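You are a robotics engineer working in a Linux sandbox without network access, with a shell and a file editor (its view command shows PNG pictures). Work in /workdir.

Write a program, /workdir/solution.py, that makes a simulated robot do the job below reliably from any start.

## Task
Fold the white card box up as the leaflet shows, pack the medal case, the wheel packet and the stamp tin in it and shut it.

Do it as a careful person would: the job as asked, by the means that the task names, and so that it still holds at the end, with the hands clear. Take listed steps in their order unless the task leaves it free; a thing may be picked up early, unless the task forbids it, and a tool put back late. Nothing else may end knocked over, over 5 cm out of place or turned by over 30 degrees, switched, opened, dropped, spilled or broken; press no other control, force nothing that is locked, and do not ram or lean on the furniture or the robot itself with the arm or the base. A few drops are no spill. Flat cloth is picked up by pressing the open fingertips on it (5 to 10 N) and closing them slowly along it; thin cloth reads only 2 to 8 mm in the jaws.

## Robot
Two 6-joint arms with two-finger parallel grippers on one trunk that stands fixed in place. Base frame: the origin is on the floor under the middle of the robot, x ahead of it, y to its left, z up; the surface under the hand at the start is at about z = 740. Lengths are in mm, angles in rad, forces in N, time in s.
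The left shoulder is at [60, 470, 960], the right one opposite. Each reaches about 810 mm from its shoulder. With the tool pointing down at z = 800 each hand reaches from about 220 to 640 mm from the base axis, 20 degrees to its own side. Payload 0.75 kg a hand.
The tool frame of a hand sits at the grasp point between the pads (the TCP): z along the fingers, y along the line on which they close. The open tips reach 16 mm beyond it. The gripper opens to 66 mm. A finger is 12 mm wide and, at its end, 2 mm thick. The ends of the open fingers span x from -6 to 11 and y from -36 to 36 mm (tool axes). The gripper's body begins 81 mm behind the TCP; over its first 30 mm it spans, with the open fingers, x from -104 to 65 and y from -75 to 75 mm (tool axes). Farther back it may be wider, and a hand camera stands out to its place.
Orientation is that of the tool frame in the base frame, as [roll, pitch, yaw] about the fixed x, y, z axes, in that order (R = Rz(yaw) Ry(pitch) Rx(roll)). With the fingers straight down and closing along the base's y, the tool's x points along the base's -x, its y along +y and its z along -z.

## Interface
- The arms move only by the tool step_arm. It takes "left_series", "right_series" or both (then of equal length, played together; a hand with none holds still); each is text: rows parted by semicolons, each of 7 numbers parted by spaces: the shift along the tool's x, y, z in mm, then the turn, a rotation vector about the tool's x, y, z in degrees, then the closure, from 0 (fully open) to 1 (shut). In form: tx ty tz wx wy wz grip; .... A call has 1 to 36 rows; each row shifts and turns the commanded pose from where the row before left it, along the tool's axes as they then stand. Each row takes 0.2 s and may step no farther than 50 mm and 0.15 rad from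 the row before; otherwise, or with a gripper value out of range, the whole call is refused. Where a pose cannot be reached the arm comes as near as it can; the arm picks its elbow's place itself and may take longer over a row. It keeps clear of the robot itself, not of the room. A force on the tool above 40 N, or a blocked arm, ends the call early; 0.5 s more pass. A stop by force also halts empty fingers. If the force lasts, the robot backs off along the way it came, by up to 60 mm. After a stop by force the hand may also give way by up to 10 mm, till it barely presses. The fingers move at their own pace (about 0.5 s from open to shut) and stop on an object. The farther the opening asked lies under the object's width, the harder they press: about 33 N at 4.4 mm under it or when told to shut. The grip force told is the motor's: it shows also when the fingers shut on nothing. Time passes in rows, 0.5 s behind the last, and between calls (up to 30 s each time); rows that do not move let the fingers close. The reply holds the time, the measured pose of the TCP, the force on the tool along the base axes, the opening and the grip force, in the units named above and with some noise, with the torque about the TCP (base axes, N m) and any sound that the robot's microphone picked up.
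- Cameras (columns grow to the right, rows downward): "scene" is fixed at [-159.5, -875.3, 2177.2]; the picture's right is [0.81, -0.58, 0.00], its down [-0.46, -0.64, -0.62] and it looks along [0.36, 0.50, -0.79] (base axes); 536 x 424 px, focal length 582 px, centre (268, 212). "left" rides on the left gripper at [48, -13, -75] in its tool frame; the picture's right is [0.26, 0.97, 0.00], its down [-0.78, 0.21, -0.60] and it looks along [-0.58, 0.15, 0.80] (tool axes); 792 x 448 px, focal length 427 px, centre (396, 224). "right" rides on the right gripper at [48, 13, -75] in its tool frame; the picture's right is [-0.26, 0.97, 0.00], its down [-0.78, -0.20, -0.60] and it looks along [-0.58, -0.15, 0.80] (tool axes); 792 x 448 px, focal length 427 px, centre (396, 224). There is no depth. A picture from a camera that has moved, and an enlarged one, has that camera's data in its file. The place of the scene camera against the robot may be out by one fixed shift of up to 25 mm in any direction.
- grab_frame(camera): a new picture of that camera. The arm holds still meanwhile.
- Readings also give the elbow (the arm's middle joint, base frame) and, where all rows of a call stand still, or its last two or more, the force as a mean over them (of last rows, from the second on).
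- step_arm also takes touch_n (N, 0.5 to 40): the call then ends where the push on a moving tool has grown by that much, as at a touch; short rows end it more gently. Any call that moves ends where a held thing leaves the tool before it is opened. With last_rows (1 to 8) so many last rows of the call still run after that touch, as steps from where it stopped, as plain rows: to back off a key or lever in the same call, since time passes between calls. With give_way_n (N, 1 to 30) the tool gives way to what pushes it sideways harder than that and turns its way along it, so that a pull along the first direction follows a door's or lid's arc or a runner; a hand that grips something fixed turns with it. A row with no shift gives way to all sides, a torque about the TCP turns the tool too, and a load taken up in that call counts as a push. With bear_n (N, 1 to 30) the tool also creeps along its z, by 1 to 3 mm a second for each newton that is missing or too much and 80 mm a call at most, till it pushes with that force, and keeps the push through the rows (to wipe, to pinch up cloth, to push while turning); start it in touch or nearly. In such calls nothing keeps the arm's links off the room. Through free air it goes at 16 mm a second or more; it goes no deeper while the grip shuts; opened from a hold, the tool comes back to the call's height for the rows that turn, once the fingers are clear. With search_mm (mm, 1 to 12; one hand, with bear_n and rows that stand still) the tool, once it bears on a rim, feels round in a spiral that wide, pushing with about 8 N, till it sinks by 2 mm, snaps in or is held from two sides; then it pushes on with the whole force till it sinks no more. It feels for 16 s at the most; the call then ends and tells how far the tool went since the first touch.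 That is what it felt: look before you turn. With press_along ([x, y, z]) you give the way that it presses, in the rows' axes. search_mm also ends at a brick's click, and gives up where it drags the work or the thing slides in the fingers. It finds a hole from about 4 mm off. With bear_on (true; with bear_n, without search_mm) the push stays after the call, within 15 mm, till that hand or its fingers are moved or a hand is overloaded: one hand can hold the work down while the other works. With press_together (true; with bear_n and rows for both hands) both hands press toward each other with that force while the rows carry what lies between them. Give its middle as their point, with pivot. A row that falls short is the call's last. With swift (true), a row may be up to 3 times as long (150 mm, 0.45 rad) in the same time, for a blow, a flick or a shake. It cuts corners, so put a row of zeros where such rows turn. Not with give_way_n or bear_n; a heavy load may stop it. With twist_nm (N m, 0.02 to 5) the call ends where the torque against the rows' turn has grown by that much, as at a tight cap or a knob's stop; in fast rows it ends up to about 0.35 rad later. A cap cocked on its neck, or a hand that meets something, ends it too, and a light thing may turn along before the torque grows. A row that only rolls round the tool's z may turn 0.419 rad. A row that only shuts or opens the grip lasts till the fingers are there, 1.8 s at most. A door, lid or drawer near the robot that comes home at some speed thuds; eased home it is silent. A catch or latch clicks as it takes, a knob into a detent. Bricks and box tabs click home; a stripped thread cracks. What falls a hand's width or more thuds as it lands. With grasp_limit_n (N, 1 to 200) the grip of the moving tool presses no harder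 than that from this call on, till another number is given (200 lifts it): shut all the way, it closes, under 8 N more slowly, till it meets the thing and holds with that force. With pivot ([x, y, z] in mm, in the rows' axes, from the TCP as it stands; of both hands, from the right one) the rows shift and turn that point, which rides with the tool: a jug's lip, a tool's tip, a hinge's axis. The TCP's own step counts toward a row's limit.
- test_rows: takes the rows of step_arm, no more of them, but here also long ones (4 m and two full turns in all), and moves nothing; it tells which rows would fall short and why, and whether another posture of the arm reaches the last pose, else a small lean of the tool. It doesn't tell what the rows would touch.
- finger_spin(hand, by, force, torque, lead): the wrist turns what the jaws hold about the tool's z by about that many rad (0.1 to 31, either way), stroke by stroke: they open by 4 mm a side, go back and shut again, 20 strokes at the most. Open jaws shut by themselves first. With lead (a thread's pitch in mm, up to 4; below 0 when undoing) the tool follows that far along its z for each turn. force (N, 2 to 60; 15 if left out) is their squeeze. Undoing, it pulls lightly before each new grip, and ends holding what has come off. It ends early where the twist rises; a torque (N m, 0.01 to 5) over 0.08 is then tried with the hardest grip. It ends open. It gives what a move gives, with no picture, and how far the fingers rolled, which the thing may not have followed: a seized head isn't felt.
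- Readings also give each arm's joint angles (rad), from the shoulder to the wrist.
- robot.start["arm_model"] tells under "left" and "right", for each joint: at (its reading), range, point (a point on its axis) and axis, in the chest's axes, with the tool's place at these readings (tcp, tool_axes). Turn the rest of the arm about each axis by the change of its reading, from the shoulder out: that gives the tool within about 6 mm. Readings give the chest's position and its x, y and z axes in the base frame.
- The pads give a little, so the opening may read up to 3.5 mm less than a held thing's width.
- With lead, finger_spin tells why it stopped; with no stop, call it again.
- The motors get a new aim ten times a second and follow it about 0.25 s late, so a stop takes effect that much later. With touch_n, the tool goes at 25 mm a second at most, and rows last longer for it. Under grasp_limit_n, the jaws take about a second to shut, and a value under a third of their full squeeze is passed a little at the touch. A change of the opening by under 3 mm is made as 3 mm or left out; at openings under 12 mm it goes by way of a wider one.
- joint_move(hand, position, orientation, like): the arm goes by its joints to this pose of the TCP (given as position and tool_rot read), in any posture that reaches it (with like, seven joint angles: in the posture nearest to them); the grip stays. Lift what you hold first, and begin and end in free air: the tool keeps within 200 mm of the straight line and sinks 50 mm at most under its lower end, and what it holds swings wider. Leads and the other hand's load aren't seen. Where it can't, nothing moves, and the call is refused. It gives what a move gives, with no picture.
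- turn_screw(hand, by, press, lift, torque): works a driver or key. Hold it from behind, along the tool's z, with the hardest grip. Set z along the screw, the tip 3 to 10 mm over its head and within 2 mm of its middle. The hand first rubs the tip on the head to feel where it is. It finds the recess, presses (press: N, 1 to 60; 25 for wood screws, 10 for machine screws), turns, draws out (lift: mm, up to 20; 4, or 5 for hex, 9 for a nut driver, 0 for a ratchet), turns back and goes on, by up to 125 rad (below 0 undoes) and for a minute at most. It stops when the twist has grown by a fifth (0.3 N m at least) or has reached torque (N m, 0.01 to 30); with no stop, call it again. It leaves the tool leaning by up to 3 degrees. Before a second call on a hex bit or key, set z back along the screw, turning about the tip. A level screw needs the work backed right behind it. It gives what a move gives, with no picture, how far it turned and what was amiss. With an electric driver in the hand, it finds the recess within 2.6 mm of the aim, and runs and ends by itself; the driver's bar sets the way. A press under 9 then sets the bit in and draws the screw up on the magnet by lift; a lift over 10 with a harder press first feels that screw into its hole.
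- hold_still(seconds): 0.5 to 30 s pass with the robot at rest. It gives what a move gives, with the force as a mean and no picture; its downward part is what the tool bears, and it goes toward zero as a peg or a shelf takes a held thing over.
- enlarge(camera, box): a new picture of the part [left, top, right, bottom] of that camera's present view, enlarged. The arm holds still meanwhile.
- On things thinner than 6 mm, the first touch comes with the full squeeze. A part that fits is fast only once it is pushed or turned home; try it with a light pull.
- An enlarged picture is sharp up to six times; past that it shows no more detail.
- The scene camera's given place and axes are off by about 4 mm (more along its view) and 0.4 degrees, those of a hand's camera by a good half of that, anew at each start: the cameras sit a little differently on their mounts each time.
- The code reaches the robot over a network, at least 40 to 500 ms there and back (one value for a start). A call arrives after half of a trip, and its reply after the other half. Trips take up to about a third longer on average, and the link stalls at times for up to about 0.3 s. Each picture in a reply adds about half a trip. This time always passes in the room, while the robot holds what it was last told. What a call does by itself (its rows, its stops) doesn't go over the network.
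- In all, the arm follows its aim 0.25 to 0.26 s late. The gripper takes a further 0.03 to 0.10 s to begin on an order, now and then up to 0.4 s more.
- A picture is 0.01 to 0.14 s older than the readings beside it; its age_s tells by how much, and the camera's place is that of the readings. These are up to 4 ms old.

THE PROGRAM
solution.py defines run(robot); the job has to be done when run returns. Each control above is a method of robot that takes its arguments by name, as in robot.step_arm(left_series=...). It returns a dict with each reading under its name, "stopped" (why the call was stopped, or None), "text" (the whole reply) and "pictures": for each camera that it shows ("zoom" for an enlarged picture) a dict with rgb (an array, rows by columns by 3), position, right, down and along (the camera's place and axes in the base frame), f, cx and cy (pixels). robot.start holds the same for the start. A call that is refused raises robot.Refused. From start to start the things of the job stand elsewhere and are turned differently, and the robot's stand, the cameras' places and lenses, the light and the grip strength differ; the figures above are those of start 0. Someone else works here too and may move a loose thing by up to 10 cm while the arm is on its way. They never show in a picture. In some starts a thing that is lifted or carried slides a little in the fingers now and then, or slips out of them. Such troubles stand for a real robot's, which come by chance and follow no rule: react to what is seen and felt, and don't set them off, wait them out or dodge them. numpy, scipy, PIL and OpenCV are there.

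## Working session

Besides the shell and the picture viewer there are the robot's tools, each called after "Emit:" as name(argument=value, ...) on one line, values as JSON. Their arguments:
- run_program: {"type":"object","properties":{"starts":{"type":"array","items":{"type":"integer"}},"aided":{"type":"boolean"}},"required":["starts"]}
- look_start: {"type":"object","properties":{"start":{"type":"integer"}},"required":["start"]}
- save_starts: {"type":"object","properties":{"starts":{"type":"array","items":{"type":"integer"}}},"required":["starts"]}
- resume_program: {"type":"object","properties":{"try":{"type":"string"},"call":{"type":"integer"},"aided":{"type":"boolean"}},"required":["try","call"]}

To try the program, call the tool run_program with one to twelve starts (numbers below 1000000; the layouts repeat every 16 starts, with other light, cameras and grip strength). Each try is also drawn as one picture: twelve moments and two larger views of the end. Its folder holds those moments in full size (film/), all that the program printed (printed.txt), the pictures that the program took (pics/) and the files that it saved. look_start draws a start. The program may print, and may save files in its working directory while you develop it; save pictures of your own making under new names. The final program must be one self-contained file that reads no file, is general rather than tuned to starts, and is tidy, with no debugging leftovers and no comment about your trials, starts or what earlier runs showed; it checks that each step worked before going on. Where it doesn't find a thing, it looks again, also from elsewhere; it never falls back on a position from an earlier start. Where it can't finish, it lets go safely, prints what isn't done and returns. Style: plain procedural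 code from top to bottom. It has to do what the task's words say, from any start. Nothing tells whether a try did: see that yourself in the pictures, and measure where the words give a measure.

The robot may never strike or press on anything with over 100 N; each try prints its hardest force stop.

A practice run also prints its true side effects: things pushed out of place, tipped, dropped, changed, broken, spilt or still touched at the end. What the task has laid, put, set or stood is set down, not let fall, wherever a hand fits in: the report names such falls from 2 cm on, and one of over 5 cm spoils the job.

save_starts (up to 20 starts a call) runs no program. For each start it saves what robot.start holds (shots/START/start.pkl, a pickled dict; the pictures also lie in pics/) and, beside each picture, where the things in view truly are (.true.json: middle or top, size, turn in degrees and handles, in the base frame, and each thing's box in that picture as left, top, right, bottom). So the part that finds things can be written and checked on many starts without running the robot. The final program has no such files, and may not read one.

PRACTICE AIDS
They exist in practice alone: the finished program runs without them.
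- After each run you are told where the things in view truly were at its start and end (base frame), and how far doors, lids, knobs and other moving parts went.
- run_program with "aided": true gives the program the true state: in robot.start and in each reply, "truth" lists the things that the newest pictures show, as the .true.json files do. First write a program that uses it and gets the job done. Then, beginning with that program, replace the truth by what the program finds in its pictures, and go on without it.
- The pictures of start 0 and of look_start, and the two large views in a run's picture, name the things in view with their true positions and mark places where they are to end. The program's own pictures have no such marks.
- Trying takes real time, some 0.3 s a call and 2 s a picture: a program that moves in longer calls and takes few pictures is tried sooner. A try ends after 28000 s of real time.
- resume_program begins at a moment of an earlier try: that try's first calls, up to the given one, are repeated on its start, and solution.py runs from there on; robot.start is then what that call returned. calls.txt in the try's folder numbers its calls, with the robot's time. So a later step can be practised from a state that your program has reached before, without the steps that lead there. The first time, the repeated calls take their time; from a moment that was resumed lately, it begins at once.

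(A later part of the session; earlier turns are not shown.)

View /workdir/pics/a.png

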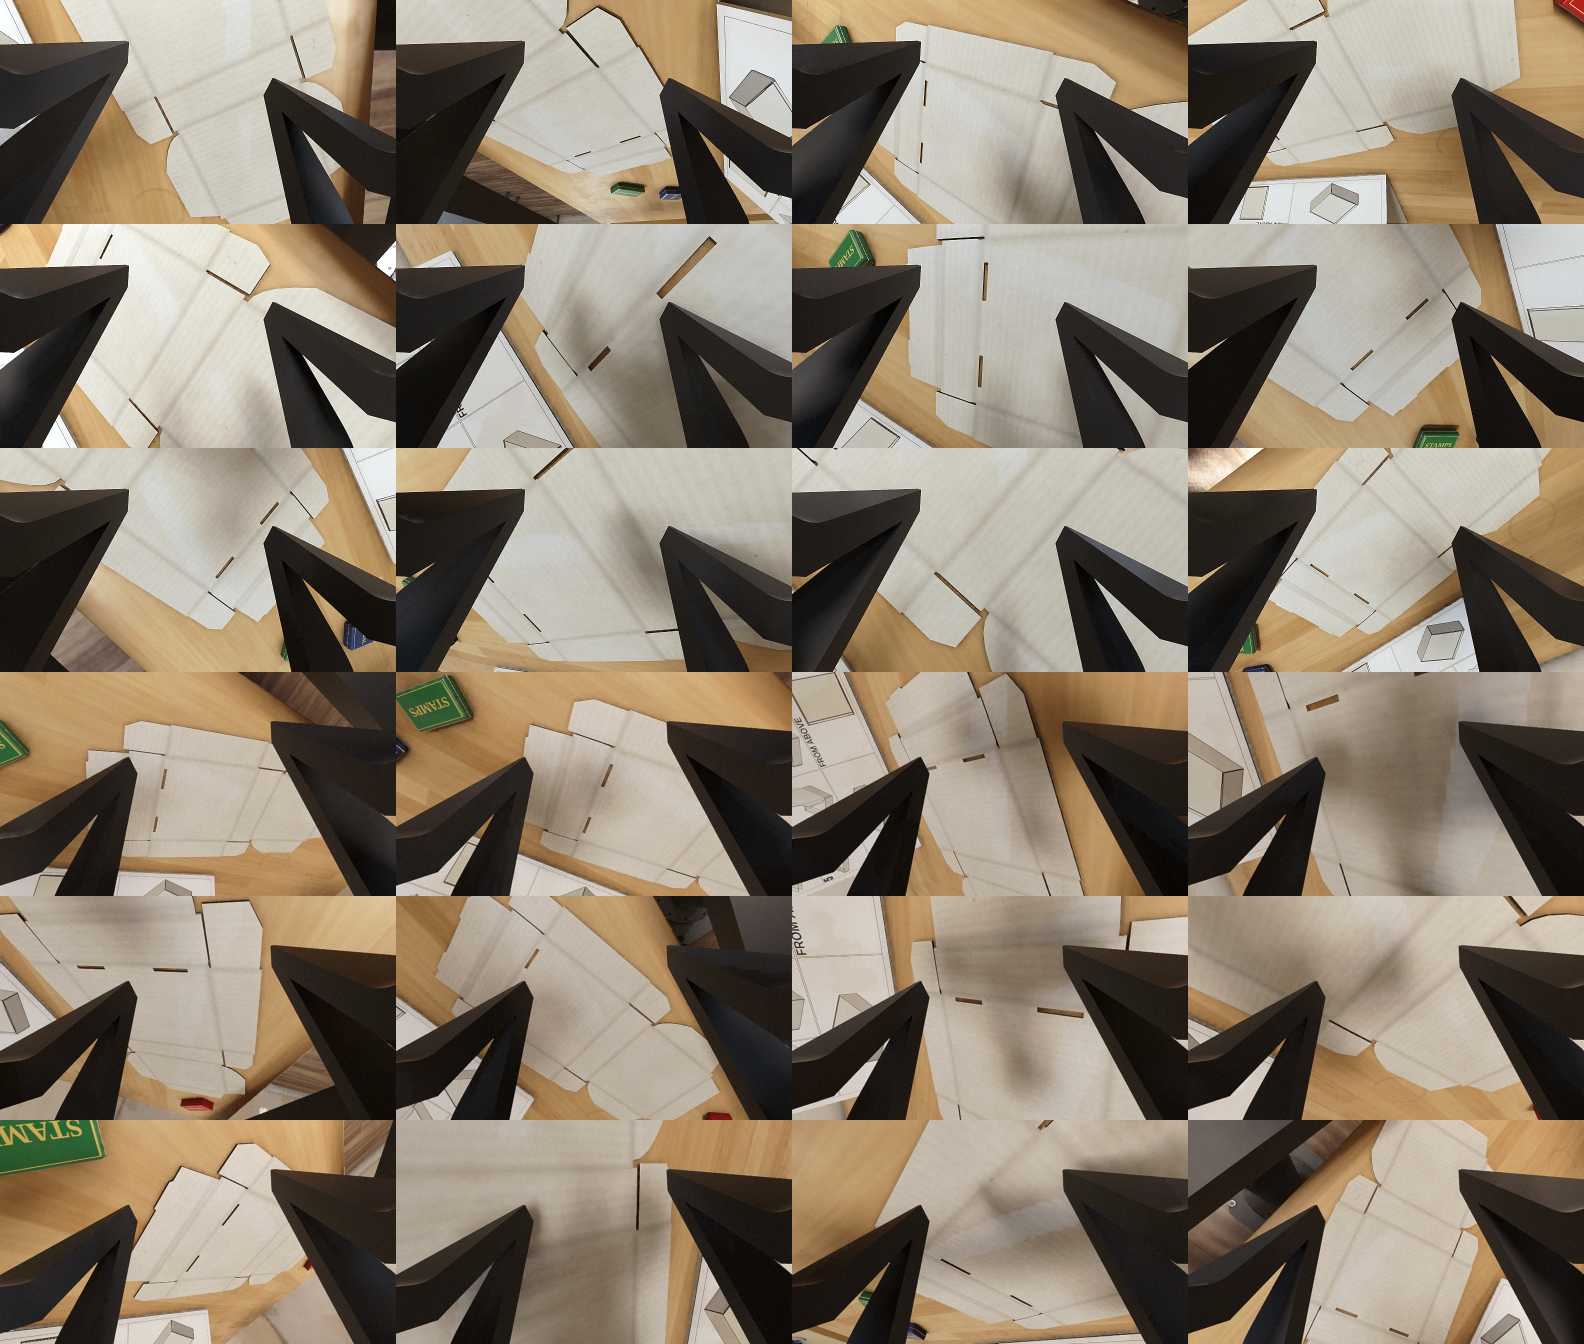

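```bash
cd /workdir/dev
cat > model.py <<'E'
TABLE=740.; T2=1.5
def mirror(P): return [(-x,y) for x,y in P][::-1]
def both(P): return P+mirror(P)
_side=[(86.6,-78.2),(134.6,-78.2),(134.6,78.2),(86.6,78.2)]
_fe=[(89.9,-138.6),(122.4,-138.6),(132.4,-118.8),(132.4,-78.2),(89.9,-78.2)]
_be=[(89.9,78.2),(132.4,78.2),(132.4,113.7),(122.4,133.6),(89.9,133.6)]
_wing=[(81.9,136.4),(89.5,137.5),(97.8,142.8),(105.8,151.6),(113.8,163.8),(121.9,179.8),(121.9,260.6),(81.9,276.4)]
# name: parent, point on the crease, crease axis, outline (anticlockwise, flat blank)
PANELS={
 'base':(None,None,None,both([(86.6,-81.5),(86.6,81.7)])),
 'sideR':('base',(86.6,0),(0,-1),_side),'sideL':('base',(-86.6,0),(0,1),mirror(_side)),
 'earFR':('sideR',(0,-78.2),(-1,0),_fe),'earFL':('sideL',(0,-78.2),(-1,0),mirror(_fe)),
 'earBR':('sideR',(0,78.2),(1,0),_be),'earBL':('sideL',(0,78.2),(1,0),mirror(_be)),
 'front':('base',(0,-81.5),(-1,0),both([(88,-129.5),(88,-88.5),(86.3,-81.5)])),
 'top':('front',(0,-129.5),(-1,0),both([(83.6,-136.3),(83.6,-129.5)])),
 'inner':('top',(0,-136.3),(-1,0),both([(29.6,-182.8),(32.2,-185.8),(63,-185.8),(65.3,-182.8),(80.5,-182.8),(83.6,-143),(83.6,-136.3)])),
 'back':('base',(0,81.7),(1,0),both([(86.5,81.7),(86.5,129.7)])),
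 'lid':('back',(0,129.7),(1,0),both([(82.6,129.7),(82.6,282.8)])),
 'wingR':('lid',(81.9,0),(0,-1),_wing),'wingL':('lid',(-81.9,0),(0,1),mirror(_wing)),
 'flap':('lid',(0,282.8),(1,0),both([(77,282.8),(65,322.8)])),
}
SLOTS=[[(29.2,-77.8),(29.2,-73.2),(66.2,-73.2),(66.2,-77.8)]]; SLOTS.append(mirror(SLOTS[0]))
def panel_frames(ang):
    F={}
    for n,(par,pt,ax,_) in PANELS.items():
        if par is None: F[n]=(np.eye(3),np.array([0,0,T2])); continue
        R,t=F[par]; a=np.radians(ang.get(n,0.)); c=np.array([*pt,0.])
        Q=Rx(a*ax[0]) if ax[0] else Ry(a*ax[1])
        F[n]=(R@Q,t+R@(c-Q@c))
    return F
def inside(P,pts):
    P=np.asarray(P,float); x,y=pts[:,0],pts[:,1]; c=np.zeros(len(pts),bool)
    for (x0,y0),(x1,y1) in zip(P,np.roll(P,-1,0)):
        if y0!=y1: c^=((y0>y)!=(y1>y))&(x<(x1-x0)*(y-y0)/(y1-y0)+x0)
    return c
def edge_samples(step=4.):
    out=[]
    for i,(n,v) in enumerate(PANELS.items()):
        for P in [v[3]]+(SLOTS if n=='base' else []):
            P=np.array(P,float)
            for a,b in zip(P,np.roll(P,-1,0)):
                L=np.linalg.norm(b-a)
                if L<4: continue
                k=max(1,int((L-2)/step)); d=(b-a)/L
                for s in (np.arange(k)+.5)/k: out.append([i,*(a+d*(1+s*(L-2))),d[1],-d[0]])
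    out=np.array(out); free=np.ones(len(out),bool); near=np.zeros(len(out),bool)
    for v in PANELS.values():
        free&=~inside(v[3],out[:,1:3]+1.0*out[:,3:5]); near|=inside(v[3],out[:,1:3]+6*out[:,3:5])
    for S in SLOTS: free|=inside(S,out[:,1:3]+1.0*out[:,3:5])
    return out,free,near
def project(cam,P):
    c,A,f,cx,cy=cam; d=(P-c)@A; z=np.maximum(d[...,2],1.)
    return np.stack([cx-.5+f*d[...,0]/z,cy-.5+f*d[...,1]/z],-1),d[...,2]
def camera_of(p): return (np.array(p['position'],float),Rot.from_matrix(np.column_stack([p['right'],p['down'],p['along']])).as_matrix(),p['f'],p['cx'],p['cy'])
E
cat lib0.py kin.py model.py > L.py
cat > cal1.py <<'E'
from L import *
import sys
from scipy.optimize import least_squares
E_,free,near=edge_samples(); E_=E_[free]; near=near[free]
def samp(im,uv): return cv2.remap(im,uv[...,0].astype('f4'),uv[...,1].astype('f4'),cv2.INTER_LINEAR,borderValue=0)
def fit(pic,box,yaw):
    c0,A0,f,cx,cy=camera_of(pic)
    Rb=Rz(yaw); P=np.c_[E_[:,1:3],np.full(len(E_),3.)]@Rb.T+[box[0],box[1],TABLE]; N=np.c_[E_[:,3:5],np.zeros(len(E_))]@Rb.T
    Tn=np.cross([0,0,1],N)
    rgb=cv2.GaussianBlur(pic['rgb'].astype('f4'),(0,0),0.8)
    lb=np.log(rgb[...,2]+10); ok=cv2.erode((cv2.morphologyEx(rgb[...,0],cv2.MORPH_CLOSE,np.ones((9,9)))>75).astype('f4'),np.ones((3,3)))
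    sat=(rgb[...,2]+5)/(rgb[...,0]+5); card=np.clip((sat-0.62)*8,-1,1)*ok
    def cam(x): return (c0+x[:3],rv(x[3:]/200)@A0,f,cx,cy)
    best=(-1e9,None); x=np.zeros(6)
    cb=cv2.GaussianBlur(card,(0,0),2.5)
    g=np.arange(-.13,.131,.012)
    for rz in np.arange(-.12,.121,.04):
      X=np.array([A0@[a,b,rz] for a in g for b in g]); Rs=Rot.from_rotvec(X).as_matrix()@A0
      sc=0
      for sg in (1,-1):
        d=np.einsum('pi,kij->kpj',(P-sg*4*N)[~near]-c0,Rs); z=np.maximum(d[...,2],1)
        sc=sc+sg*samp(cb,np.stack([cx+f*d[...,0]/z,cy+f*d[...,1]/z],-1)).sum(1)
      if sc.max()>best[0]: best=(sc.max(),X[sc.argmax()])
    x[3:]=best[1]*200
    for rng in (20,14,10,6,4,3,3):
        uv,z=project(cam(x),P); t=project(cam(x),P+Tn)[0]-uv; n=np.c_[t[:,1],-t[:,0]]; n/=np.linalg.norm(n,axis=1)[:,None]
        n*=np.sign(((project(cam(x),P+N)[0]-uv)*n).sum(1))[:,None]
        s=np.arange(-rng-2,rng+2.1,.5); L=uv[:,None]+s[None,:,None]*n[:,None]
        pr=samp(rgb[...,2],L); g=pr[:,:-2]-pr[:,2:]; okk=samp(ok,L)
        g=g*(okk[:,:-2]>.99)*(okk[:,2:]>.99)
        k=np.clip(g.argmax(1),1,g.shape[1]-2); i=np.arange(len(k)); a,b,c=g[i,k-1],g[i,k],g[i,k+1]
        off=s[k+1]+.5*np.clip(.5*(a-c)/(a-2*b+c-1e-6),-1,1)
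        m=(b>6)&(a>0)&(c>0)&(z>20)&(abs(off)<rng+.5)
        if rng>8: m&=~near
        tgt=uv+off[:,None]*n
        r=least_squares(lambda x:np.r_[((project(cam(x),P[m])[0]-tgt[m])*n[m]).sum(1),x[:3]*0.02],x,loss='cauchy',f_scale=max(.5,rng/6)); x=r.x
    res=r.fun[:-3]; good=abs(res)<1.5
    return cam(x),dict(P=P[m][good],t=tgt[m][good],n=n[m][good],E=E_[m][good],res=res[good]),m.sum(),np.std(res[good])
for run in sys.argv[1:]:
    d=pickle.load(open(f'/workdir/runs/{run}/cal.pkl','rb')); ims=[]
    for e in d['data']:
        b=[t for t in e['r']['truth'] if t['name']=='white card box'][0]
        cam,obs,n,sd=fit(e['pic'],b['centre'],np.radians(b['yaw']))
        c0,A0=camera_of(e['pic'])[:2]; p,R=pose(e['r'],e['h']); dR=cam[1]@A0.T
        tcp=cam[0]+dR@(p-c0)
        print(e['h'],n,len(obs['P']),'%.2f'%sd,'tcp',tcp-p,'rot',np.degrees(logr(dR)),'tool',np.degrees(R.T@logr(dR)),'q',joints(e['r'],e['h']))
        e['obs']=obs; e['cam']=cam; e['b']=b
        im=e['pic']['rgb'].copy()
        for u in project(cam,np.c_[E_[:,1:3],np.full(len(E_),3.)]@Rz(np.radians(b['yaw'])).T+[*b['centre'][:2],TABLE])[0]:
            if abs(u).max()<2000: cv2.circle(im,tuple(int(round(v)) for v in u),2,(255,0,0),-1)
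        ims.append(cv2.resize(im,None,fx=.33,fy=.33,interpolation=cv2.INTER_AREA)); del e['pic']['rgb']
    cv2.imwrite(f'/workdir/pics/cal_{run}.png',np.vstack([np.hstack(ims[i*6:i*6+6]) for i in range(8)])[...,::-1])
    pickle.dump(d,open(f'/workdir/runs/{run}/cal2.pkl','wb'))
E
python3 cal1.py 005_start15 > /tmp/o15; python3 cal1.py 005_start2; head -12 /tmp/o15;  tail -12 /tmp/o15
```

```text
left 272 269 0.26 tcp [ 1.2 -2.2 -0.1] rot [-0.5  1.9  3.2] tool [ 0.4 -1.2 -3.6] q [ 0.6  0.8  1.   0.3  1.2 -1.6]
left 153 151 0.24 tcp [ 2.   5.7 -2.9] rot [-1.   1.9  3.8] tool [-1.1  0.3 -4.3] q [ 1.1  0.6  1.6 -0.4  0.6  2.1]
left 208 207 0.24 tcp [ 2.1  0.4 -0.7] rot [-0.2  3.   2.9] tool [ 0.4  0.8 -4.1] q [1.  0.5 1.7 0.8 0.5 0.5]
left 226 224 0.26 tcp [ 4.9 -0.   0.1] rot [-0.1  2.2  3.6] tool [ 0.9  0.5 -4.1] q [ 1.1  0.7  1.5  0.1  0.7 -0.2]
left 201 201 0.33 tcp [ 2.3  4.1 -0.9] rot [-0.2  2.   3.4] tool [ 0.9  1.3 -3.6] q [0.9 0.4 1.5 0.1 1.2 0.5]
left 91 90 0.24 tcp [ 3.3  5.  -2.6] rot [-1.2  2.5  3.5] tool [-1.  -0.1 -4.4] q [ 1.1  0.8  1.4 -0.6  0.4  2.4]
left 104 102 0.22 tcp [ 1.6 -0.4 -2.1] rot [-0.9  1.2  3.8] tool [ 1.  -0.8 -3.9] q [ 0.8  0.6  1.5 -0.2  0.9 -1.2]
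left 158 156 0.25 tcp [-0.7  4.9 -1.4] rot [-0.2  1.7  3.5] tool [-1.   1.3 -3.5] q [ 1.1  0.6  1.2 -0.1  1.2  1.7]
left 182 179 0.33 tcp [ 1.   0.2 -0.2] rot [-0.8  3.1  2.5] tool [ 0.9  0.8 -3.9] q [0.7 0.5 1.9 1.2 0.7 0.3]
left 136 94 0.51 tcp [-6.2 -2.6  4.2] rot [0.2 0.2 4.3] tool [-0.4  1.5 -4. ] q [ 0.4  0.6  1.7  0.5  0.7 -2.4]
left 243 241 0.26 tcp [ 2.3 -0.5 -0.7] rot [-0.4  2.5  3.2] tool [ 1.1 -0.1 -4. ] q [ 0.6  0.4  2.1  0.9  0.7 -0.6]
left 237 237 0.29 tcp [ 1.   3.8 -1.2] rot [0.1 1.4 3.3] tool [ 1.3  1.1 -3.1] q [0.9 0.3 1.5 0.1 1.5 0.3]
left 198 195 0.19 tcp [2.6 1.7 0.1] rot [0.3 2.9 2.5] tool [ 0.6  1.  -3.7] q [1.  1.  0.8 0.6 1.1 0.7]
left 80 76 0.32 tcp [ 5.6  3.8 -2.3] rot [-1.9  1.4  3.9] tool [-0.1 -1.1 -4.4] q [ 1.2  0.6  1.9 -1.7  0.4 -2.6]
left 239 237 0.30 tcp [ 2.2  3.5 -0.1] rot [0.2 1.8 3.1] tool [ 1.1  1.2 -3.2] q [1.  0.9 0.8 0.2 1.5 0.4]
left 95 92 0.29 tcp [-0.6  1.1  0.3] rot [-0.4  3.   2.7] tool [ 0.4  1.3 -3.8] q [0.8 0.6 1.6 0.9 0.8 0.9]
left 199 194 0.28 tcp [ 2.9  1.6 -0.6] rot [-0.2  2.4  3.4] tool [ 1.   0.5 -3.9] q [ 0.9  0.6  1.5  0.4  0.8 -0. ]
left 114 110 0.29 tcp [-0.5  2.6  0. ] rot [-0.4  3.1  2.4] tool [ 0.5  1.6 -3.6] q [0.6 0.9 1.  0.8 1.2 1. ]
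left 161 157 0.28 tcp [ 2.8  3.9 -1.7] rot [-0.4  2.1  3.8] tool [ 0.1  1.  -4.2] q [1.  0.5 1.7 0.  0.6 0.8]
left 148 147 0.26 tcp [ 2.7  4.3 -0.9] rot [-0.4  2.2  3.6] tool [-0.3  1.2 -4.1] q [ 1.1  0.7  1.4 -0.1  0.8  1.3]
left 236 236 0.28 tcp [2.9 2.2 0.1] rot [0.2 1.2 3.2] tool [ 1.6  0.5 -3. ] q [ 1.   0.7  1.   0.   1.6 -0.1]
left 352 351 0.27 tcp [ 1.1 -1.  -1.5] rot [-0.5  2.4  3. ] tool [ 1.2 -0.3 -3.6] q [ 0.4  0.1  2.2  0.8  1.  -0.6]
left 160 159 0.26 tcp [-1.2  3.5 -1.4] rot [-0.5  2.5  3.2] tool [-0.9  0.9 -4. ] q [1.  0.5 1.4 0.2 0.9 1.9]
left 222 221 0.28 tcp [ 3.4  4.8 -3.9] rot [-1.5  2.2  3.5] tool [-0.8 -0.7 -4.2] q [ 1.2  0.3  1.7 -0.8  0.6  3. ]
right 213 213 0.24 tcp [-1.4  1.1 -0.2] rot [-1.2  1.8 -4.2] tool [1.  0.4 4.6] q [0.8 1.  0.5 0.3 1.7 1.7]
right 182 181 0.28 tcp [-1.  -5.9  0.3] rot [-1.9  0.8 -4.4] tool [-0.8 -0.1  4.8] q [ 0.6  0.6  1.5  0.2  1.4 -1.2]
right 274 274 0.23 tcp [-3.2 -6.1 -1. ] rot [-0.1  0.2 -4.5] tool [-0.3  0.9  4.4] q [ 1.1  0.8  0.6 -0.1  1.8  0.3]
right 188 187 0.27 tcp [  4.3 -10.   -0.8] rot [ 2.8 -0.3 -4.3] tool [-0.3  0.4  5.1] q [ 0.9  0.3  2.1 -1.1  0.6 -0.2]
right 190 189 0.28 tcp [-2.2 -6.4 -3.7] rot [ 0.6  1.5 -4.9] tool [-0.2  0.8  5.1] q [ 1.   0.4  1.8 -0.1  0.6  0.2]
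right 164 163 0.22 tcp [-1.9 -6.  -2.3] rot [ 0.4  1.3 -4.8] tool [-0.8  0.6  4.9] q [ 0.9  0.8  1.2 -0.1  1.  -0.4]
right 221 218 0.34 tcp [-2.6 -0.4  0.5] rot [ 0.2  3.8 -3.9] tool [-0.4  0.7  5.4] q [ 0.7  0.4  2.2  1.3  0.5 -0.7]
right 413 407 0.22 tcp [-1.2 -2.5 -0.3] rot [-0.8  2.7 -4.2] tool [-0.9 -0.2  5. ] q [ 0.1  0.3  2.   0.5  1.1 -1.4]
right 283 281 0.24 tcp [1.5 1.9 1. ] rot [ 1.8  4.2 -2.9] tool [0.8 0.7 5.3] q [ 0.7 -0.   2.2  1.   0.4  1.1]
right 266 265 0.28 tcp [ 2.1 -1.2 -2.3] rot [ 2.4  1.9 -4. ] tool [ 0.9 -0.2  5. ] q [ 1.4  0.8  1.  -0.7  1.   2.7]
right 166 166 0.31 tcp [-3.4 -0.8  1.2] rot [-2.1  2.3 -4. ] tool [0.7 1.  4.9] q [0.9 0.9 0.8 0.5 1.4 1. ]
right 295 293 0.23 tcp [-0.3 -5.5  0.5] rot [-1.6  0.2 -4.3] tool [-0.7 -0.3  4.5] q [ 0.4  0.8  0.9  0.   1.8 -1.4]
right 224 224 0.24 tcp [-2.9 -0.6  1.1] rot [-1.6  2.7 -3.9] tool [0.7 1.  4.9] q [0.9 0.6 1.  0.4 1.4 1.2]
right 0 0 nan tcp [-76.1  31.9  25.6] rot [31.2  4.2 87.5] tool [ -5.5  51.2 -77.5] q [0.8 0.5 1.9 0.8 0.7 0.4]
right 198 198 0.32 tcp [-1.9 -3.4 -2.8] rot [ 0.2 -0.6 -4.8] tool [0.7 0.4 4.8] q [ 1.2  0.8  1.3 -0.3  1.2  1.5]
right 105 105 0.22 tcp [-2.8 -1.6 -2. ] rot [ 0.6  3.6 -3.7] tool [-0.   1.1  5.1] q [0.9 0.7 1.6 0.5 0.4 0.3]
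right 269 269 0.20 tcp [-2.4  0.5  2.4] rot [-1.4  3.8 -3.3] tool [0.5 1.  5. ] q [0.7 0.3 1.5 0.7 1.2 0.9]
right 316 314 0.23 tcp [-1.9 -3.3 -1.9] rot [ 0.1  2.4 -4.6] tool [-0.8  0.   5.1] q [ 0.4  0.2  2.2  0.5  0.8 -1.2]
right 164 164 0.25 tcp [-4.2 -2.1 -0. ] rot [-1.5  0.9 -4.5] tool [0.1 0.9 4.7] q [0.8 0.7 1.1 0.2 1.5 0.5]
right 435 431 0.21 tcp [ 0.6 -6.7 -3.1] rot [ 0.9  1.5 -4.8] tool [-0.8 -0.1  5.1] q [ 0.6 -0.2  2.4  0.   0.7 -1.2]
right 140 140 0.33 tcp [-1.   1.4  1. ] rot [-0.   4.2 -3.4] tool [0.9 0.6 5.3] q [0.9 0.6 1.4 0.6 0.7 1.3]
right 123 123 0.29 tcp [-2.9 -6.4 -1.3] rot [-0.5  1.  -4.9] tool [-0.7  0.6  4.9] q [ 0.8  0.6  1.4  0.1  1.1 -0.4]
right 118 117 0.33 tcp [ 1.3 -6.  -1. ] rot [-0.6  0.8 -4.8] tool [-0.7 -0.5  4.8] q [ 0.7  0.9  1.   0.   1.3 -1.7]
right 171 170 0.23 tcp [-2.2  0.4  1. ] rot [ 0.5  4.2 -3.5] tool [-0.2  0.9  5.4] q [ 0.9  0.5  2.   1.5  0.4 -0.4]
left 178 178 0.25 tcp [-1.  -2.5 -1.2] rot [-1.2  1.   6.3] tool [ 1.7  0.9 -6.2] q [0.7 0.5 1.4 0.3 1.1 1.7]
left 273 271 0.21 tcp [-2.7 -3.1 -1.5] rot [0.1 2.3 5.8] tool [ 1.8  0.5 -6. ] q [0.8 0.8 0.6 0.6 1.6 1.5]
left 271 268 0.26 tcp [ 0.4 -6.  -0.6] rot [-0.2 -0.   6.5] tool [-1.8  0.3 -6.2] q [ 0.4  0.6  1.4  0.3  1.1 -1.9]
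left 200 197 0.28 tcp [-5.5 -4.9 -0.7] rot [-4.3  2.   4.9] tool [ 1.2  1.7 -6.5] q [ 1.1  0.3  2.1 -0.7  0.4  2.4]
left 207 204 0.28 tcp [ 2.1 -2.4 -1. ] rot [-0.3  2.7  5.9] tool [ 0.8 -1.3 -6.3] q [0.9 0.3 2.  1.  0.5 0.2]
left 185 185 0.24 tcp [-0.1 -7.6  0.9] rot [-1.8  1.   6.3] tool [-0.4 -1.7 -6.4] q [ 1.   0.5  1.7  0.2  0.6 -0.4]
left 244 242 0.27 tcp [ 1.4 -5.  -0. ] rot [-1.5 -0.   6.4] tool [ 1.1 -1.3 -6.3] q [ 0.8 -0.   2.1  0.1  1.   0.3]
left 187 185 0.24 tcp [-1.2 -8.  -0.9] rot [-2.9 -1.1  5.9] tool [-1.6 -0.9 -6.4] q [ 0.8  0.2  2.  -0.2  0.7 -1.2]
left 175 172 0.27 tcp [ 1.5  0.4 -4.4] rot [0.8 3.5 5.3] tool [ 0.5 -1.3 -6.2] q [0.6 0.2 2.2 1.3 0.7 0. ]
left 294 289 0.33 tcp [ 0.9 -1.6 -0.4] rot [-0.4  0.5  6.5] tool [-1.1  1.7 -6.3] q [ 0.3  0.3  2.2  0.6  0.6 -2.7]
left 104 90 0.49 tcp [-3.5 -1.   0.3] rot [-5.7  2.7  1.8] tool [ 2.9  2.8 -5.2] q [ 1.   0.9  1.3 -0.5  0.3  2. ]
left 214 211 0.25 tcp [-2.8 -5.4 -2.3] rot [-2.2 -1.2  6. ] tool [ 1.7 -0.7 -6.2] q [ 1.2  1.   0.7 -0.1  1.6  0.9]
right 152 150 0.27 tcp [  8.7 -15.6  -3.2] rot [-1.6  1.6 -1.4] tool [-2.4  1.2 -0. ] q [ 1.1  0.6  1.6 -0.9  0.8 -0.4]
right 186 183 0.28 tcp [  5.  -10.6  -3.5] rot [-1.3  2.1 -0.1] tool [-0.7  2.3  0.2] q [ 1.2  0.6  1.5 -0.2  0.8  0.4]
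right 138 137 0.31 tcp [ 4.  -9.7 -2.4] rot [-0.8  2.7  1.4] tool [-2.5  1.4 -1.3] q [ 1.1  1.2  0.3 -0.1  1.5 -0.2]
right 174 172 0.30 tcp [ 4.7 -2.7  1.1] rot [0.8 1.5 0.1] tool [-1.1  1.   0.7] q [ 0.9  0.5  1.9  1.   0.4 -0.3]
right 335 332 0.29 tcp [ 2.7 -1.3  2.4] rot [2.1 1.3 0.3] tool [-2.1 -1.4 -0.3] q [ 0.4  0.5  1.7  0.5  1.1 -1.1]
right 292 290 0.25 tcp [ 6.7 -3.3 -1.2] rot [0.1 1.6 0.4] tool [1.3 0.5 0.7] q [0.9 0.3 1.8 0.5 0.4 1.7]
right 86 85 0.48 tcp [  3.5 -11.8  16.2] rot [-2.4  5.7  0.2] tool [5.7 1.2 2.1] q [ 1.1  1.   1.1 -0.3  0.4  2.2]
right 26 26 0.08 tcp [ 0.3  2.3 -1.1] rot [ 1.2  0.9 -0.2] tool [-1.   1.1  0.4] q [0.9 0.7 1.6 0.7 0.7 0.6]
right 177 175 0.32 tcp [ 2.6 -6.2 -2. ] rot [-0.8  3.2  0.2] tool [ 1.5  2.7 -1.1] q [ 1.2  1.2  0.4 -0.2  1.7  1.5]
right 125 122 0.30 tcp [ 6.5 -5.9 -2.2] rot [-1.2  2.  -0.3] tool [1.1 1.8 1.1] q [1.2 0.9 1.1 0.1 0.5 0.9]
right 266 265 0.24 tcp [ 2.5 -1.8  4.6] rot [1.1 1.7 0.9] tool [-0.   2.3 -0. ] q [0.9 0.4 1.3 0.7 1.2 1.1]
right 293 291 0.28 tcp [-0.1 -3.8 -0.5] rot [ 0.9  1.8 -0.2] tool [-1.9 -0.3  0.8] q [ 0.6  0.4  1.8  0.4  0.8 -0.8]
numpy/_core/_methods.py:222: RuntimeWarning: Degrees of freedom <= 0 for slice
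  ret = _var(a, axis=axis, dtype=dtype, out=out, ddof=ddof,
numpy/_core/_methods.py:180: RuntimeWarning: invalid value encountered in divide
  arrmean = um.true_divide(arrmean, div, out=arrmean,
numpy/_core/_methods.py:214: RuntimeWarning: invalid value encountered in scalar divide
  ret = ret.dtype.type(ret / rcount)
numpy/_core/_methods.py:222: RuntimeWarning: Degrees of freedom <= 0 for slice
  ret = _var(a, axis=axis, dtype=dtype, out=out, ddof=ddof,
numpy/_core/_methods.py:180: RuntimeWarning: invalid value encountered in divide
  arrmean = um.true_divide(arrmean, div, out=arrmean,
numpy/_core/_methods.py:214: RuntimeWarning: invalid value encountered in scalar divide
  ret = ret.dtype.type(ret / rcount)
```

View /workdir/pics/cal_005_start2.png

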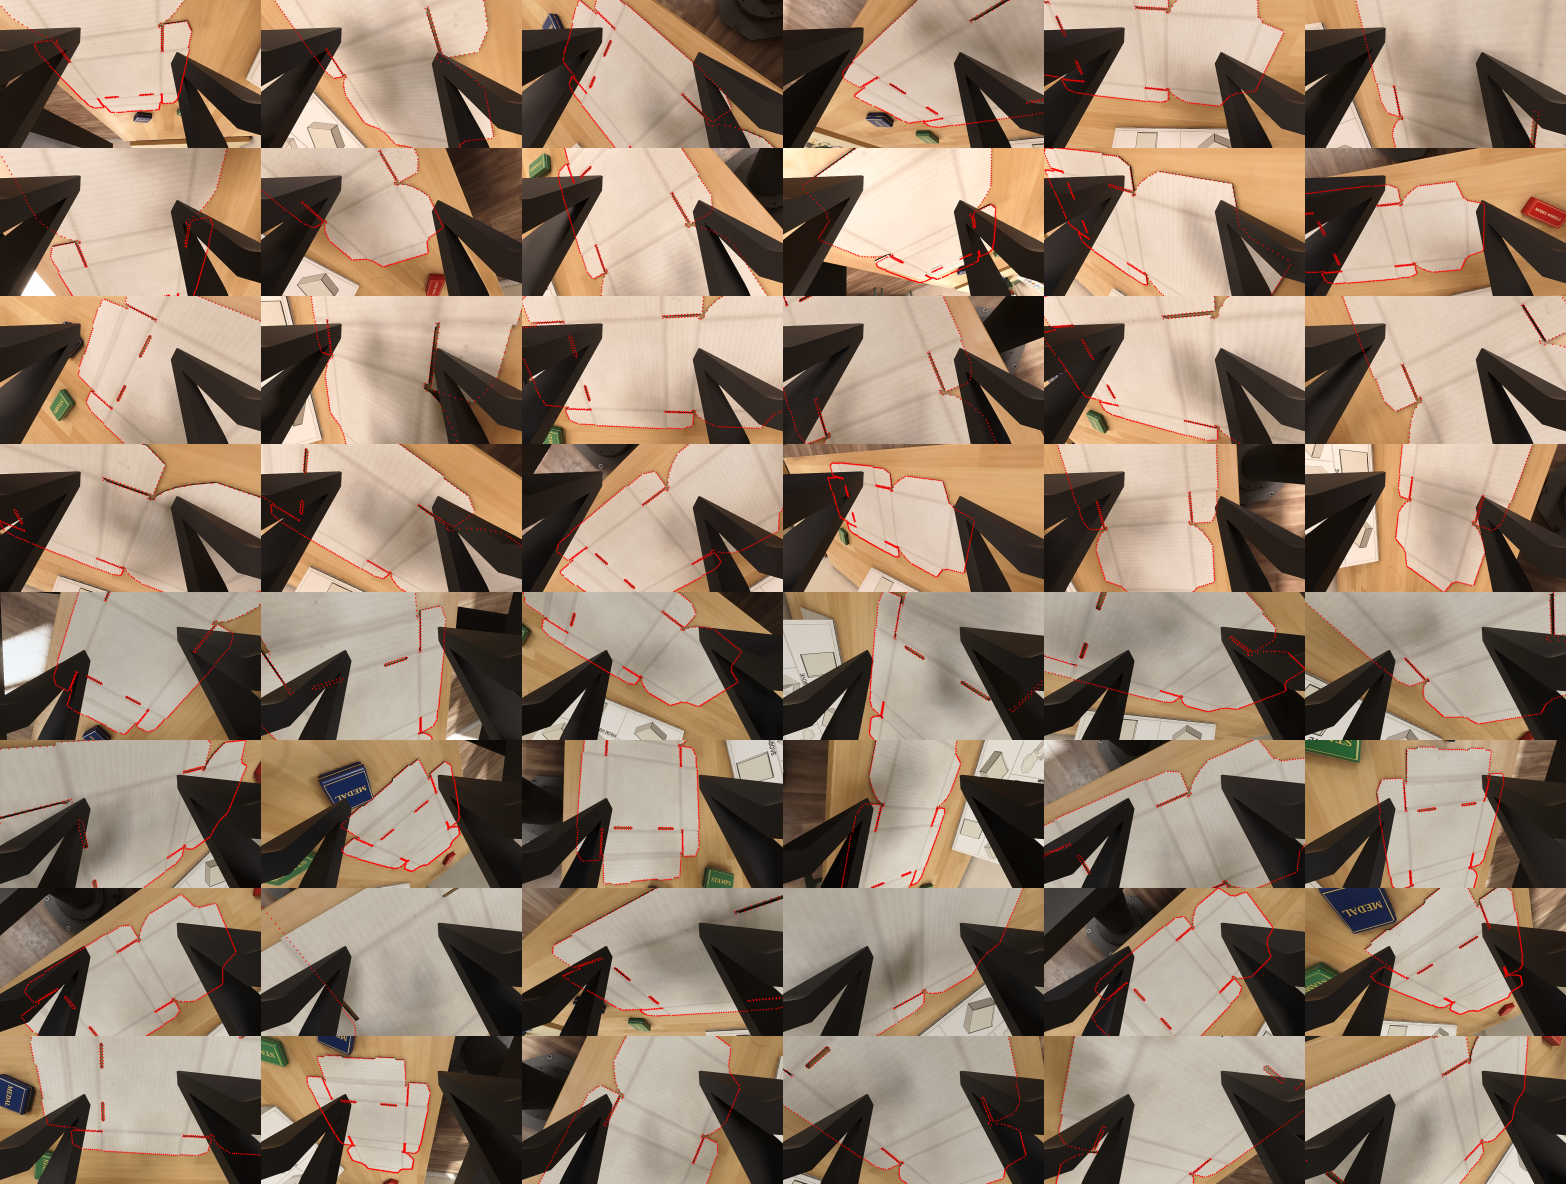

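```bash
cd /workdir/dev; cat > cal2.py <<'E'
from L import *
import sys
from scipy.optimize import least_squares
np.set_printoptions(precision=2)
def grav(h,q):
    p,R,O,A=fk(h,q,1)
    M=[(0.8,(O[1]+O[2])/2,2),(0.6,(O[2]+O[4])/2,4),(0.9,O[4]+70*R[:,2],5)]
    t=np.zeros(6)
    for m,c,k in M:
        for j in range(k): t[j]+=A[j]@np.cross(c-O[j],[0,0,-9.81*m])/1000
    return t
for run in ['005_start2','005_start15']:
  d=pickle.load(open(f'/workdir/runs/{run}/cal2.pkl','rb'))
  for h in SIDE:
    D=[e for e in d['data'] if e['h']==h and len(e['obs']['P'])>100 and np.std(e['obs']['res'])<0.36]
    for e in D:
        p,R=pose(e['r'],h); e['q']=joints(e['r'],h)+5e-4; e['g']=grav(h,e['q'])
        _,_,O,A=fk(h,e['q'],1); e['J']=np.vstack([np.cross(A,p-O).T,A.T])
        e['tau']=e['J'].T@np.r_[np.array(e['r'][h+'_ft_force'])/1000,e['r'][h+'_ft_torque']]
    for name,use in [('off',[1,0,0,0,0]),('off+g',[1,1,0,0,0]),('off+g+base',[1,1,1,0,0]),('+tau',[1,1,1,1,0]),('+sign g',[1,1,1,0,1]),]:
        def cams(x):
            out=[]
            for e in D:
                dq=(x[:6]+use[1]*x[6:12]*e['g']+use[3]*x[24:30]*e['tau']+use[4]*x[30:36]*np.tanh(e['g']*5))*np.pi/180
                p,R=pose(e['r'],h); p0,R0=fk(h,e['q']); p1,R1=fk(h,e['q']+dq); dR=R1@R0.T
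                c,A=camera_of(e['pic'])[:2]; pt=p+p1-p0; Rt=dR@R
                c=pt+dR@(c-p)+Rt@x[12:15]; A=Rt@rv(x[15:18]*np.pi/180)@R.T@A
                B=rv(np.array([0,0,x[21]])*np.pi/180); b=np.array(e['b']['centre'])
                out.append((b+B@(c-b)+x[18:21]*[1,1,use[2]],B@A,427.4,396,224))
            return out
        def f(x):
            r=[((project(c,e['obs']['P'])[0]-e['obs']['t'])*e['obs']['n']).sum(1)/np.sqrt(len(e['obs']['P'])/10) for c,e in zip(cams(x),D)]
            return np.concatenate(r+[x[:6]/4,x[6:12]/1,x[12:15]/2,x[15:18]/.3,x[18:21]/.5,x[21:24]/.4,x[24:36]/1])
        r=least_squares(f,np.zeros(36),loss='soft_l1'); x=r.x
        err=[]
        for c,e in zip(cams(x),D):
            t=np.array([48,-13*SIDE[h],-75.]); p,R=pose(e['r'],h); c0,A0=camera_of(e['pic'])[:2]; v=A0.T@(p-c0)
            err.append(np.r_[c[0]+c[1]@v-e['cam'][0]-e['cam'][1]@v,np.degrees(logr(c[1]@e['cam'][1].T))])
        print(run,h,len(D),name,'cost %.1f'%r.cost,'rms',np.sqrt(np.mean(np.square(err),0)))
        if name!='off': print('     off',x[:6],'g',x[6:12],'cam',x[12:18],'box',x[18:22],x[24:30] if use[3] else x[30:36] if use[4] else '')
E
python3 cal2.py
```

```text
005_start2 left 20 off cost 55.1 rms [0.94 0.64 0.77 0.14 0.32 0.06]
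005_start2 left 20 off+g cost 48.7 rms [0.85 0.57 0.79 0.12 0.3  0.06]
     off [-0.44 -0.08  0.07  1.17  0.73  2.46] g [ 0.   -0.02 -0.03  0.19 -0.1   0.  ] cam [-2.36  3.62  3.08 -0.01  0.19 -0.04] box [ 0.04 -0.13  0.    0.31] 
005_start2 left 20 off+g+base cost 48.6 rms [0.84 0.57 0.79 0.12 0.3  0.06]
     off [-0.44 -0.06  0.06  1.17  0.73  2.46] g [ 0.   -0.02 -0.03  0.2  -0.09 -0.  ] cam [-2.35  3.64  3.14 -0.01  0.19 -0.04] box [ 0.04 -0.12  0.16  0.31] 
005_start2 left 20 +tau cost 41.5 rms [0.8  0.54 0.8  0.12 0.28 0.07]
     off [-0.46 -0.04  0.03  1.18  0.79  2.43] g [ 0.   -0.01 -0.06  0.18 -0.2   0.  ] cam [-2.34  3.56  2.94 -0.01  0.19 -0.05] box [-0.08  0.06  0.06  0.33] [ 0.01 -0.03 -0.01 -0.05  0.01  0.09]
005_start2 left 20 +sign g cost 48.3 rms [0.84 0.56 0.81 0.12 0.3  0.06]
     off [-0.44 -0.04  0.04  1.17  0.74  2.45] g [ 0.   -0.02 -0.03 -0.07 -0.07  0.  ] cam [-2.36  3.64  3.15 -0.01  0.18 -0.04] box [ 0.02 -0.09  0.12  0.32] [-0.   -0.    0.    0.08 -0.01  0.  ]
005_start2 right 23 off cost 25.8 rms [0.26 0.25 0.23 0.05 0.07 0.07]
005_start2 right 23 off+g cost 24.8 rms [0.27 0.26 0.23 0.05 0.07 0.07]
     off [-0.44 -0.12  0.26  0.59  0.68  4.95] g [-0.    0.   -0.02 -0.07 -0.01 -0.  ] cam [3.61 1.46 1.54 0.05 0.03 0.02] box [0.8  0.58 0.   0.75] 
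005_start2 right 23 off+g+base cost 24.7 rms [0.27 0.25 0.23 0.05 0.07 0.07]
     off [-0.44 -0.1   0.25  0.59  0.67  4.95] g [-0.    0.   -0.02 -0.06  0.    0.  ] cam [3.62 1.45 1.61 0.05 0.03 0.02] box [0.79 0.57 0.17 0.75] 
005_start2 right 23 +tau cost 23.5 rms [0.27 0.26 0.24 0.06 0.06 0.07]
     off [-0.45 -0.03  0.23  0.59  0.69  4.95] g [-0.   -0.   -0.03 -0.09  0.04  0.  ] cam [3.59 1.48 1.58 0.06 0.03 0.02] box [0.59 0.44 0.2  0.76] [ 0.    0.01  0.    0.   -0.01 -0.15]
005_start2 right 23 +sign g cost 24.6 rms [0.27 0.25 0.23 0.05 0.07 0.07]
     off [-0.44 -0.08  0.23  0.59  0.67  4.95] g [-0.    0.   -0.02  0.08 -0.13  0.  ] cam [3.62 1.45 1.59 0.05 0.03 0.02] box [0.75 0.55 0.16 0.75] [-0.   -0.01  0.01 -0.05  0.03  0.  ]
005_start15 left 21 off cost 46.1 rms [0.35 0.39 0.36 0.06 0.09 0.16]
005_start15 left 21 off+g cost 43.4 rms [0.36 0.4  0.35 0.07 0.09 0.16]
     off [ 0.63  0.15 -0.35  0.29 -1.62  6.28] g [ 0.    0.   -0.03  0.17  0.05 -0.  ] cam [-2.27  0.99  2.3   0.01  0.17 -0.03] box [-2.1   4.65  0.    0.52] 
005_start15 left 21 off+g+base cost 43.0 rms [0.37 0.39 0.36 0.07 0.09 0.16]
     off [ 0.62  0.09 -0.33  0.29 -1.61  6.28] g [-0.    0.   -0.03  0.15  0.03 -0.  ] cam [-2.27  0.96  2.11  0.01  0.17 -0.02] box [-2.09  4.51 -0.45  0.51] 
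005_start15 left 21 +tau cost 40.7 rms [0.36 0.37 0.35 0.07 0.08 0.15]
     off [ 0.64  0.06 -0.29  0.29 -1.63  6.31] g [-0.    0.   -0.02  0.12  0.05  0.  ] cam [-2.25  0.92  2.04  0.01  0.19 -0.02] box [-1.81  4.39 -0.37  0.52] [-0.01  0.01 -0.    0.03  0.01  0.53]
005_start15 left 21 +sign g cost 42.7 rms [0.36 0.39 0.36 0.07 0.09 0.15]
     off [ 0.62  0.07 -0.31  0.29 -1.6   6.28] g [ 0.    0.   -0.02 -0.14  0.14 -0.  ] cam [-2.24  0.96  2.08  0.01  0.17 -0.02] box [-2.03  4.44 -0.5   0.51] [ 0.    0.   -0.02  0.09 -0.03  0.  ]
005_start15 right 21 off cost 61.0 rms [0.51 0.6  0.31 0.07 0.1  0.21]
005_start15 right 21 off+g cost 52.2 rms [0.51 0.57 0.41 0.08 0.09 0.21]
     off [-1.5  -0.42  0.53  2.25  1.53 -1.84] g [-0.    0.02 -0.06 -0.15 -0.22  0.  ] cam [ 1.67  0.66  1.77  0.08  0.14 -0.01] box [0.66 2.85 0.   0.87] 
005_start15 right 21 off+g+base cost 51.5 rms [0.5  0.57 0.43 0.08 0.09 0.21]
     off [-1.5  -0.34  0.51  2.25  1.5  -1.84] g [ 0.    0.02 -0.06 -0.11 -0.15 -0.  ] cam [ 1.68  0.67  2.13  0.09  0.14 -0.01] box [0.67 2.75 0.78 0.86] 
005_start15 right 21 +tau cost 48.3 rms [0.46 0.52 0.39 0.08 0.09 0.21]
     off [-1.52 -0.46  0.55  2.26  1.47 -1.86] g [ 0.    0.02 -0.04 -0.1  -0.1   0.  ] cam [ 1.7   0.7   2.27  0.09  0.14 -0.01] box [0.71 3.03 0.52 0.86] [-0.03  0.01 -0.01 -0.03  0.02 -0.06]
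005_start15 right 21 +sign g cost 51.0 rms [0.49 0.57 0.44 0.08 0.09 0.21]
     off [-1.5  -0.31  0.47  2.26  1.5  -1.85] g [ 0.    0.02 -0.06  0.05 -0.38  0.  ] cam [ 1.72  0.65  2.09  0.08  0.14 -0.01] box [0.66 2.78 0.8  0.86] [-0.   -0.02  0.03 -0.04  0.07  0.  ]
```

```bash
cd /workdir/dev
cat > ortho.py <<'E'
from L import *
def ortho(p,z,S=0.45):
    Y,X=np.meshgrid(np.arange(700,-700,-1/S),np.arange(950,-50,-1/S))
    uv,_=project(camera_of(p),np.stack([X,Y,0*X+z],-1))
    im=cv2.remap(p['rgb'],uv[...,0].astype('f4'),uv[...,1].astype('f4'),cv2.INTER_LINEAR)
    for x in range(0,900,100):
        v=int((950-x)*S); im[v,::4]=(0,255,255); cv2.putText(im,str(x),(0,v),0,.35,(0,255,255))
    for y in range(-600,700,200): im[::4,int((700-y)*S)]=(0,255,255)
    return im
import sys
if __name__=='__main__':
  z=float(sys.argv[1]); ss=[int(a) for a in sys.argv[2:]]
  ims=[ortho(pickle.load(open(f'/workdir/shots/{s}/start.pkl','rb'))['pictures']['scene'],z) for s in ss]
  cv2.imwrite('/workdir/pics/a.png',np.vstack([np.hstack(ims[i:i+3]) for i in range(0,len(ims),3)])[...,::-1])
E
python3 ortho.py 833 15 0 4 9 10 13; cp ../pics/a.png ../pics/b.png; python3 ortho.py 740 0 1 2 3 4 5 7 8 9 10 11 12
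```

```text
(no output)
```

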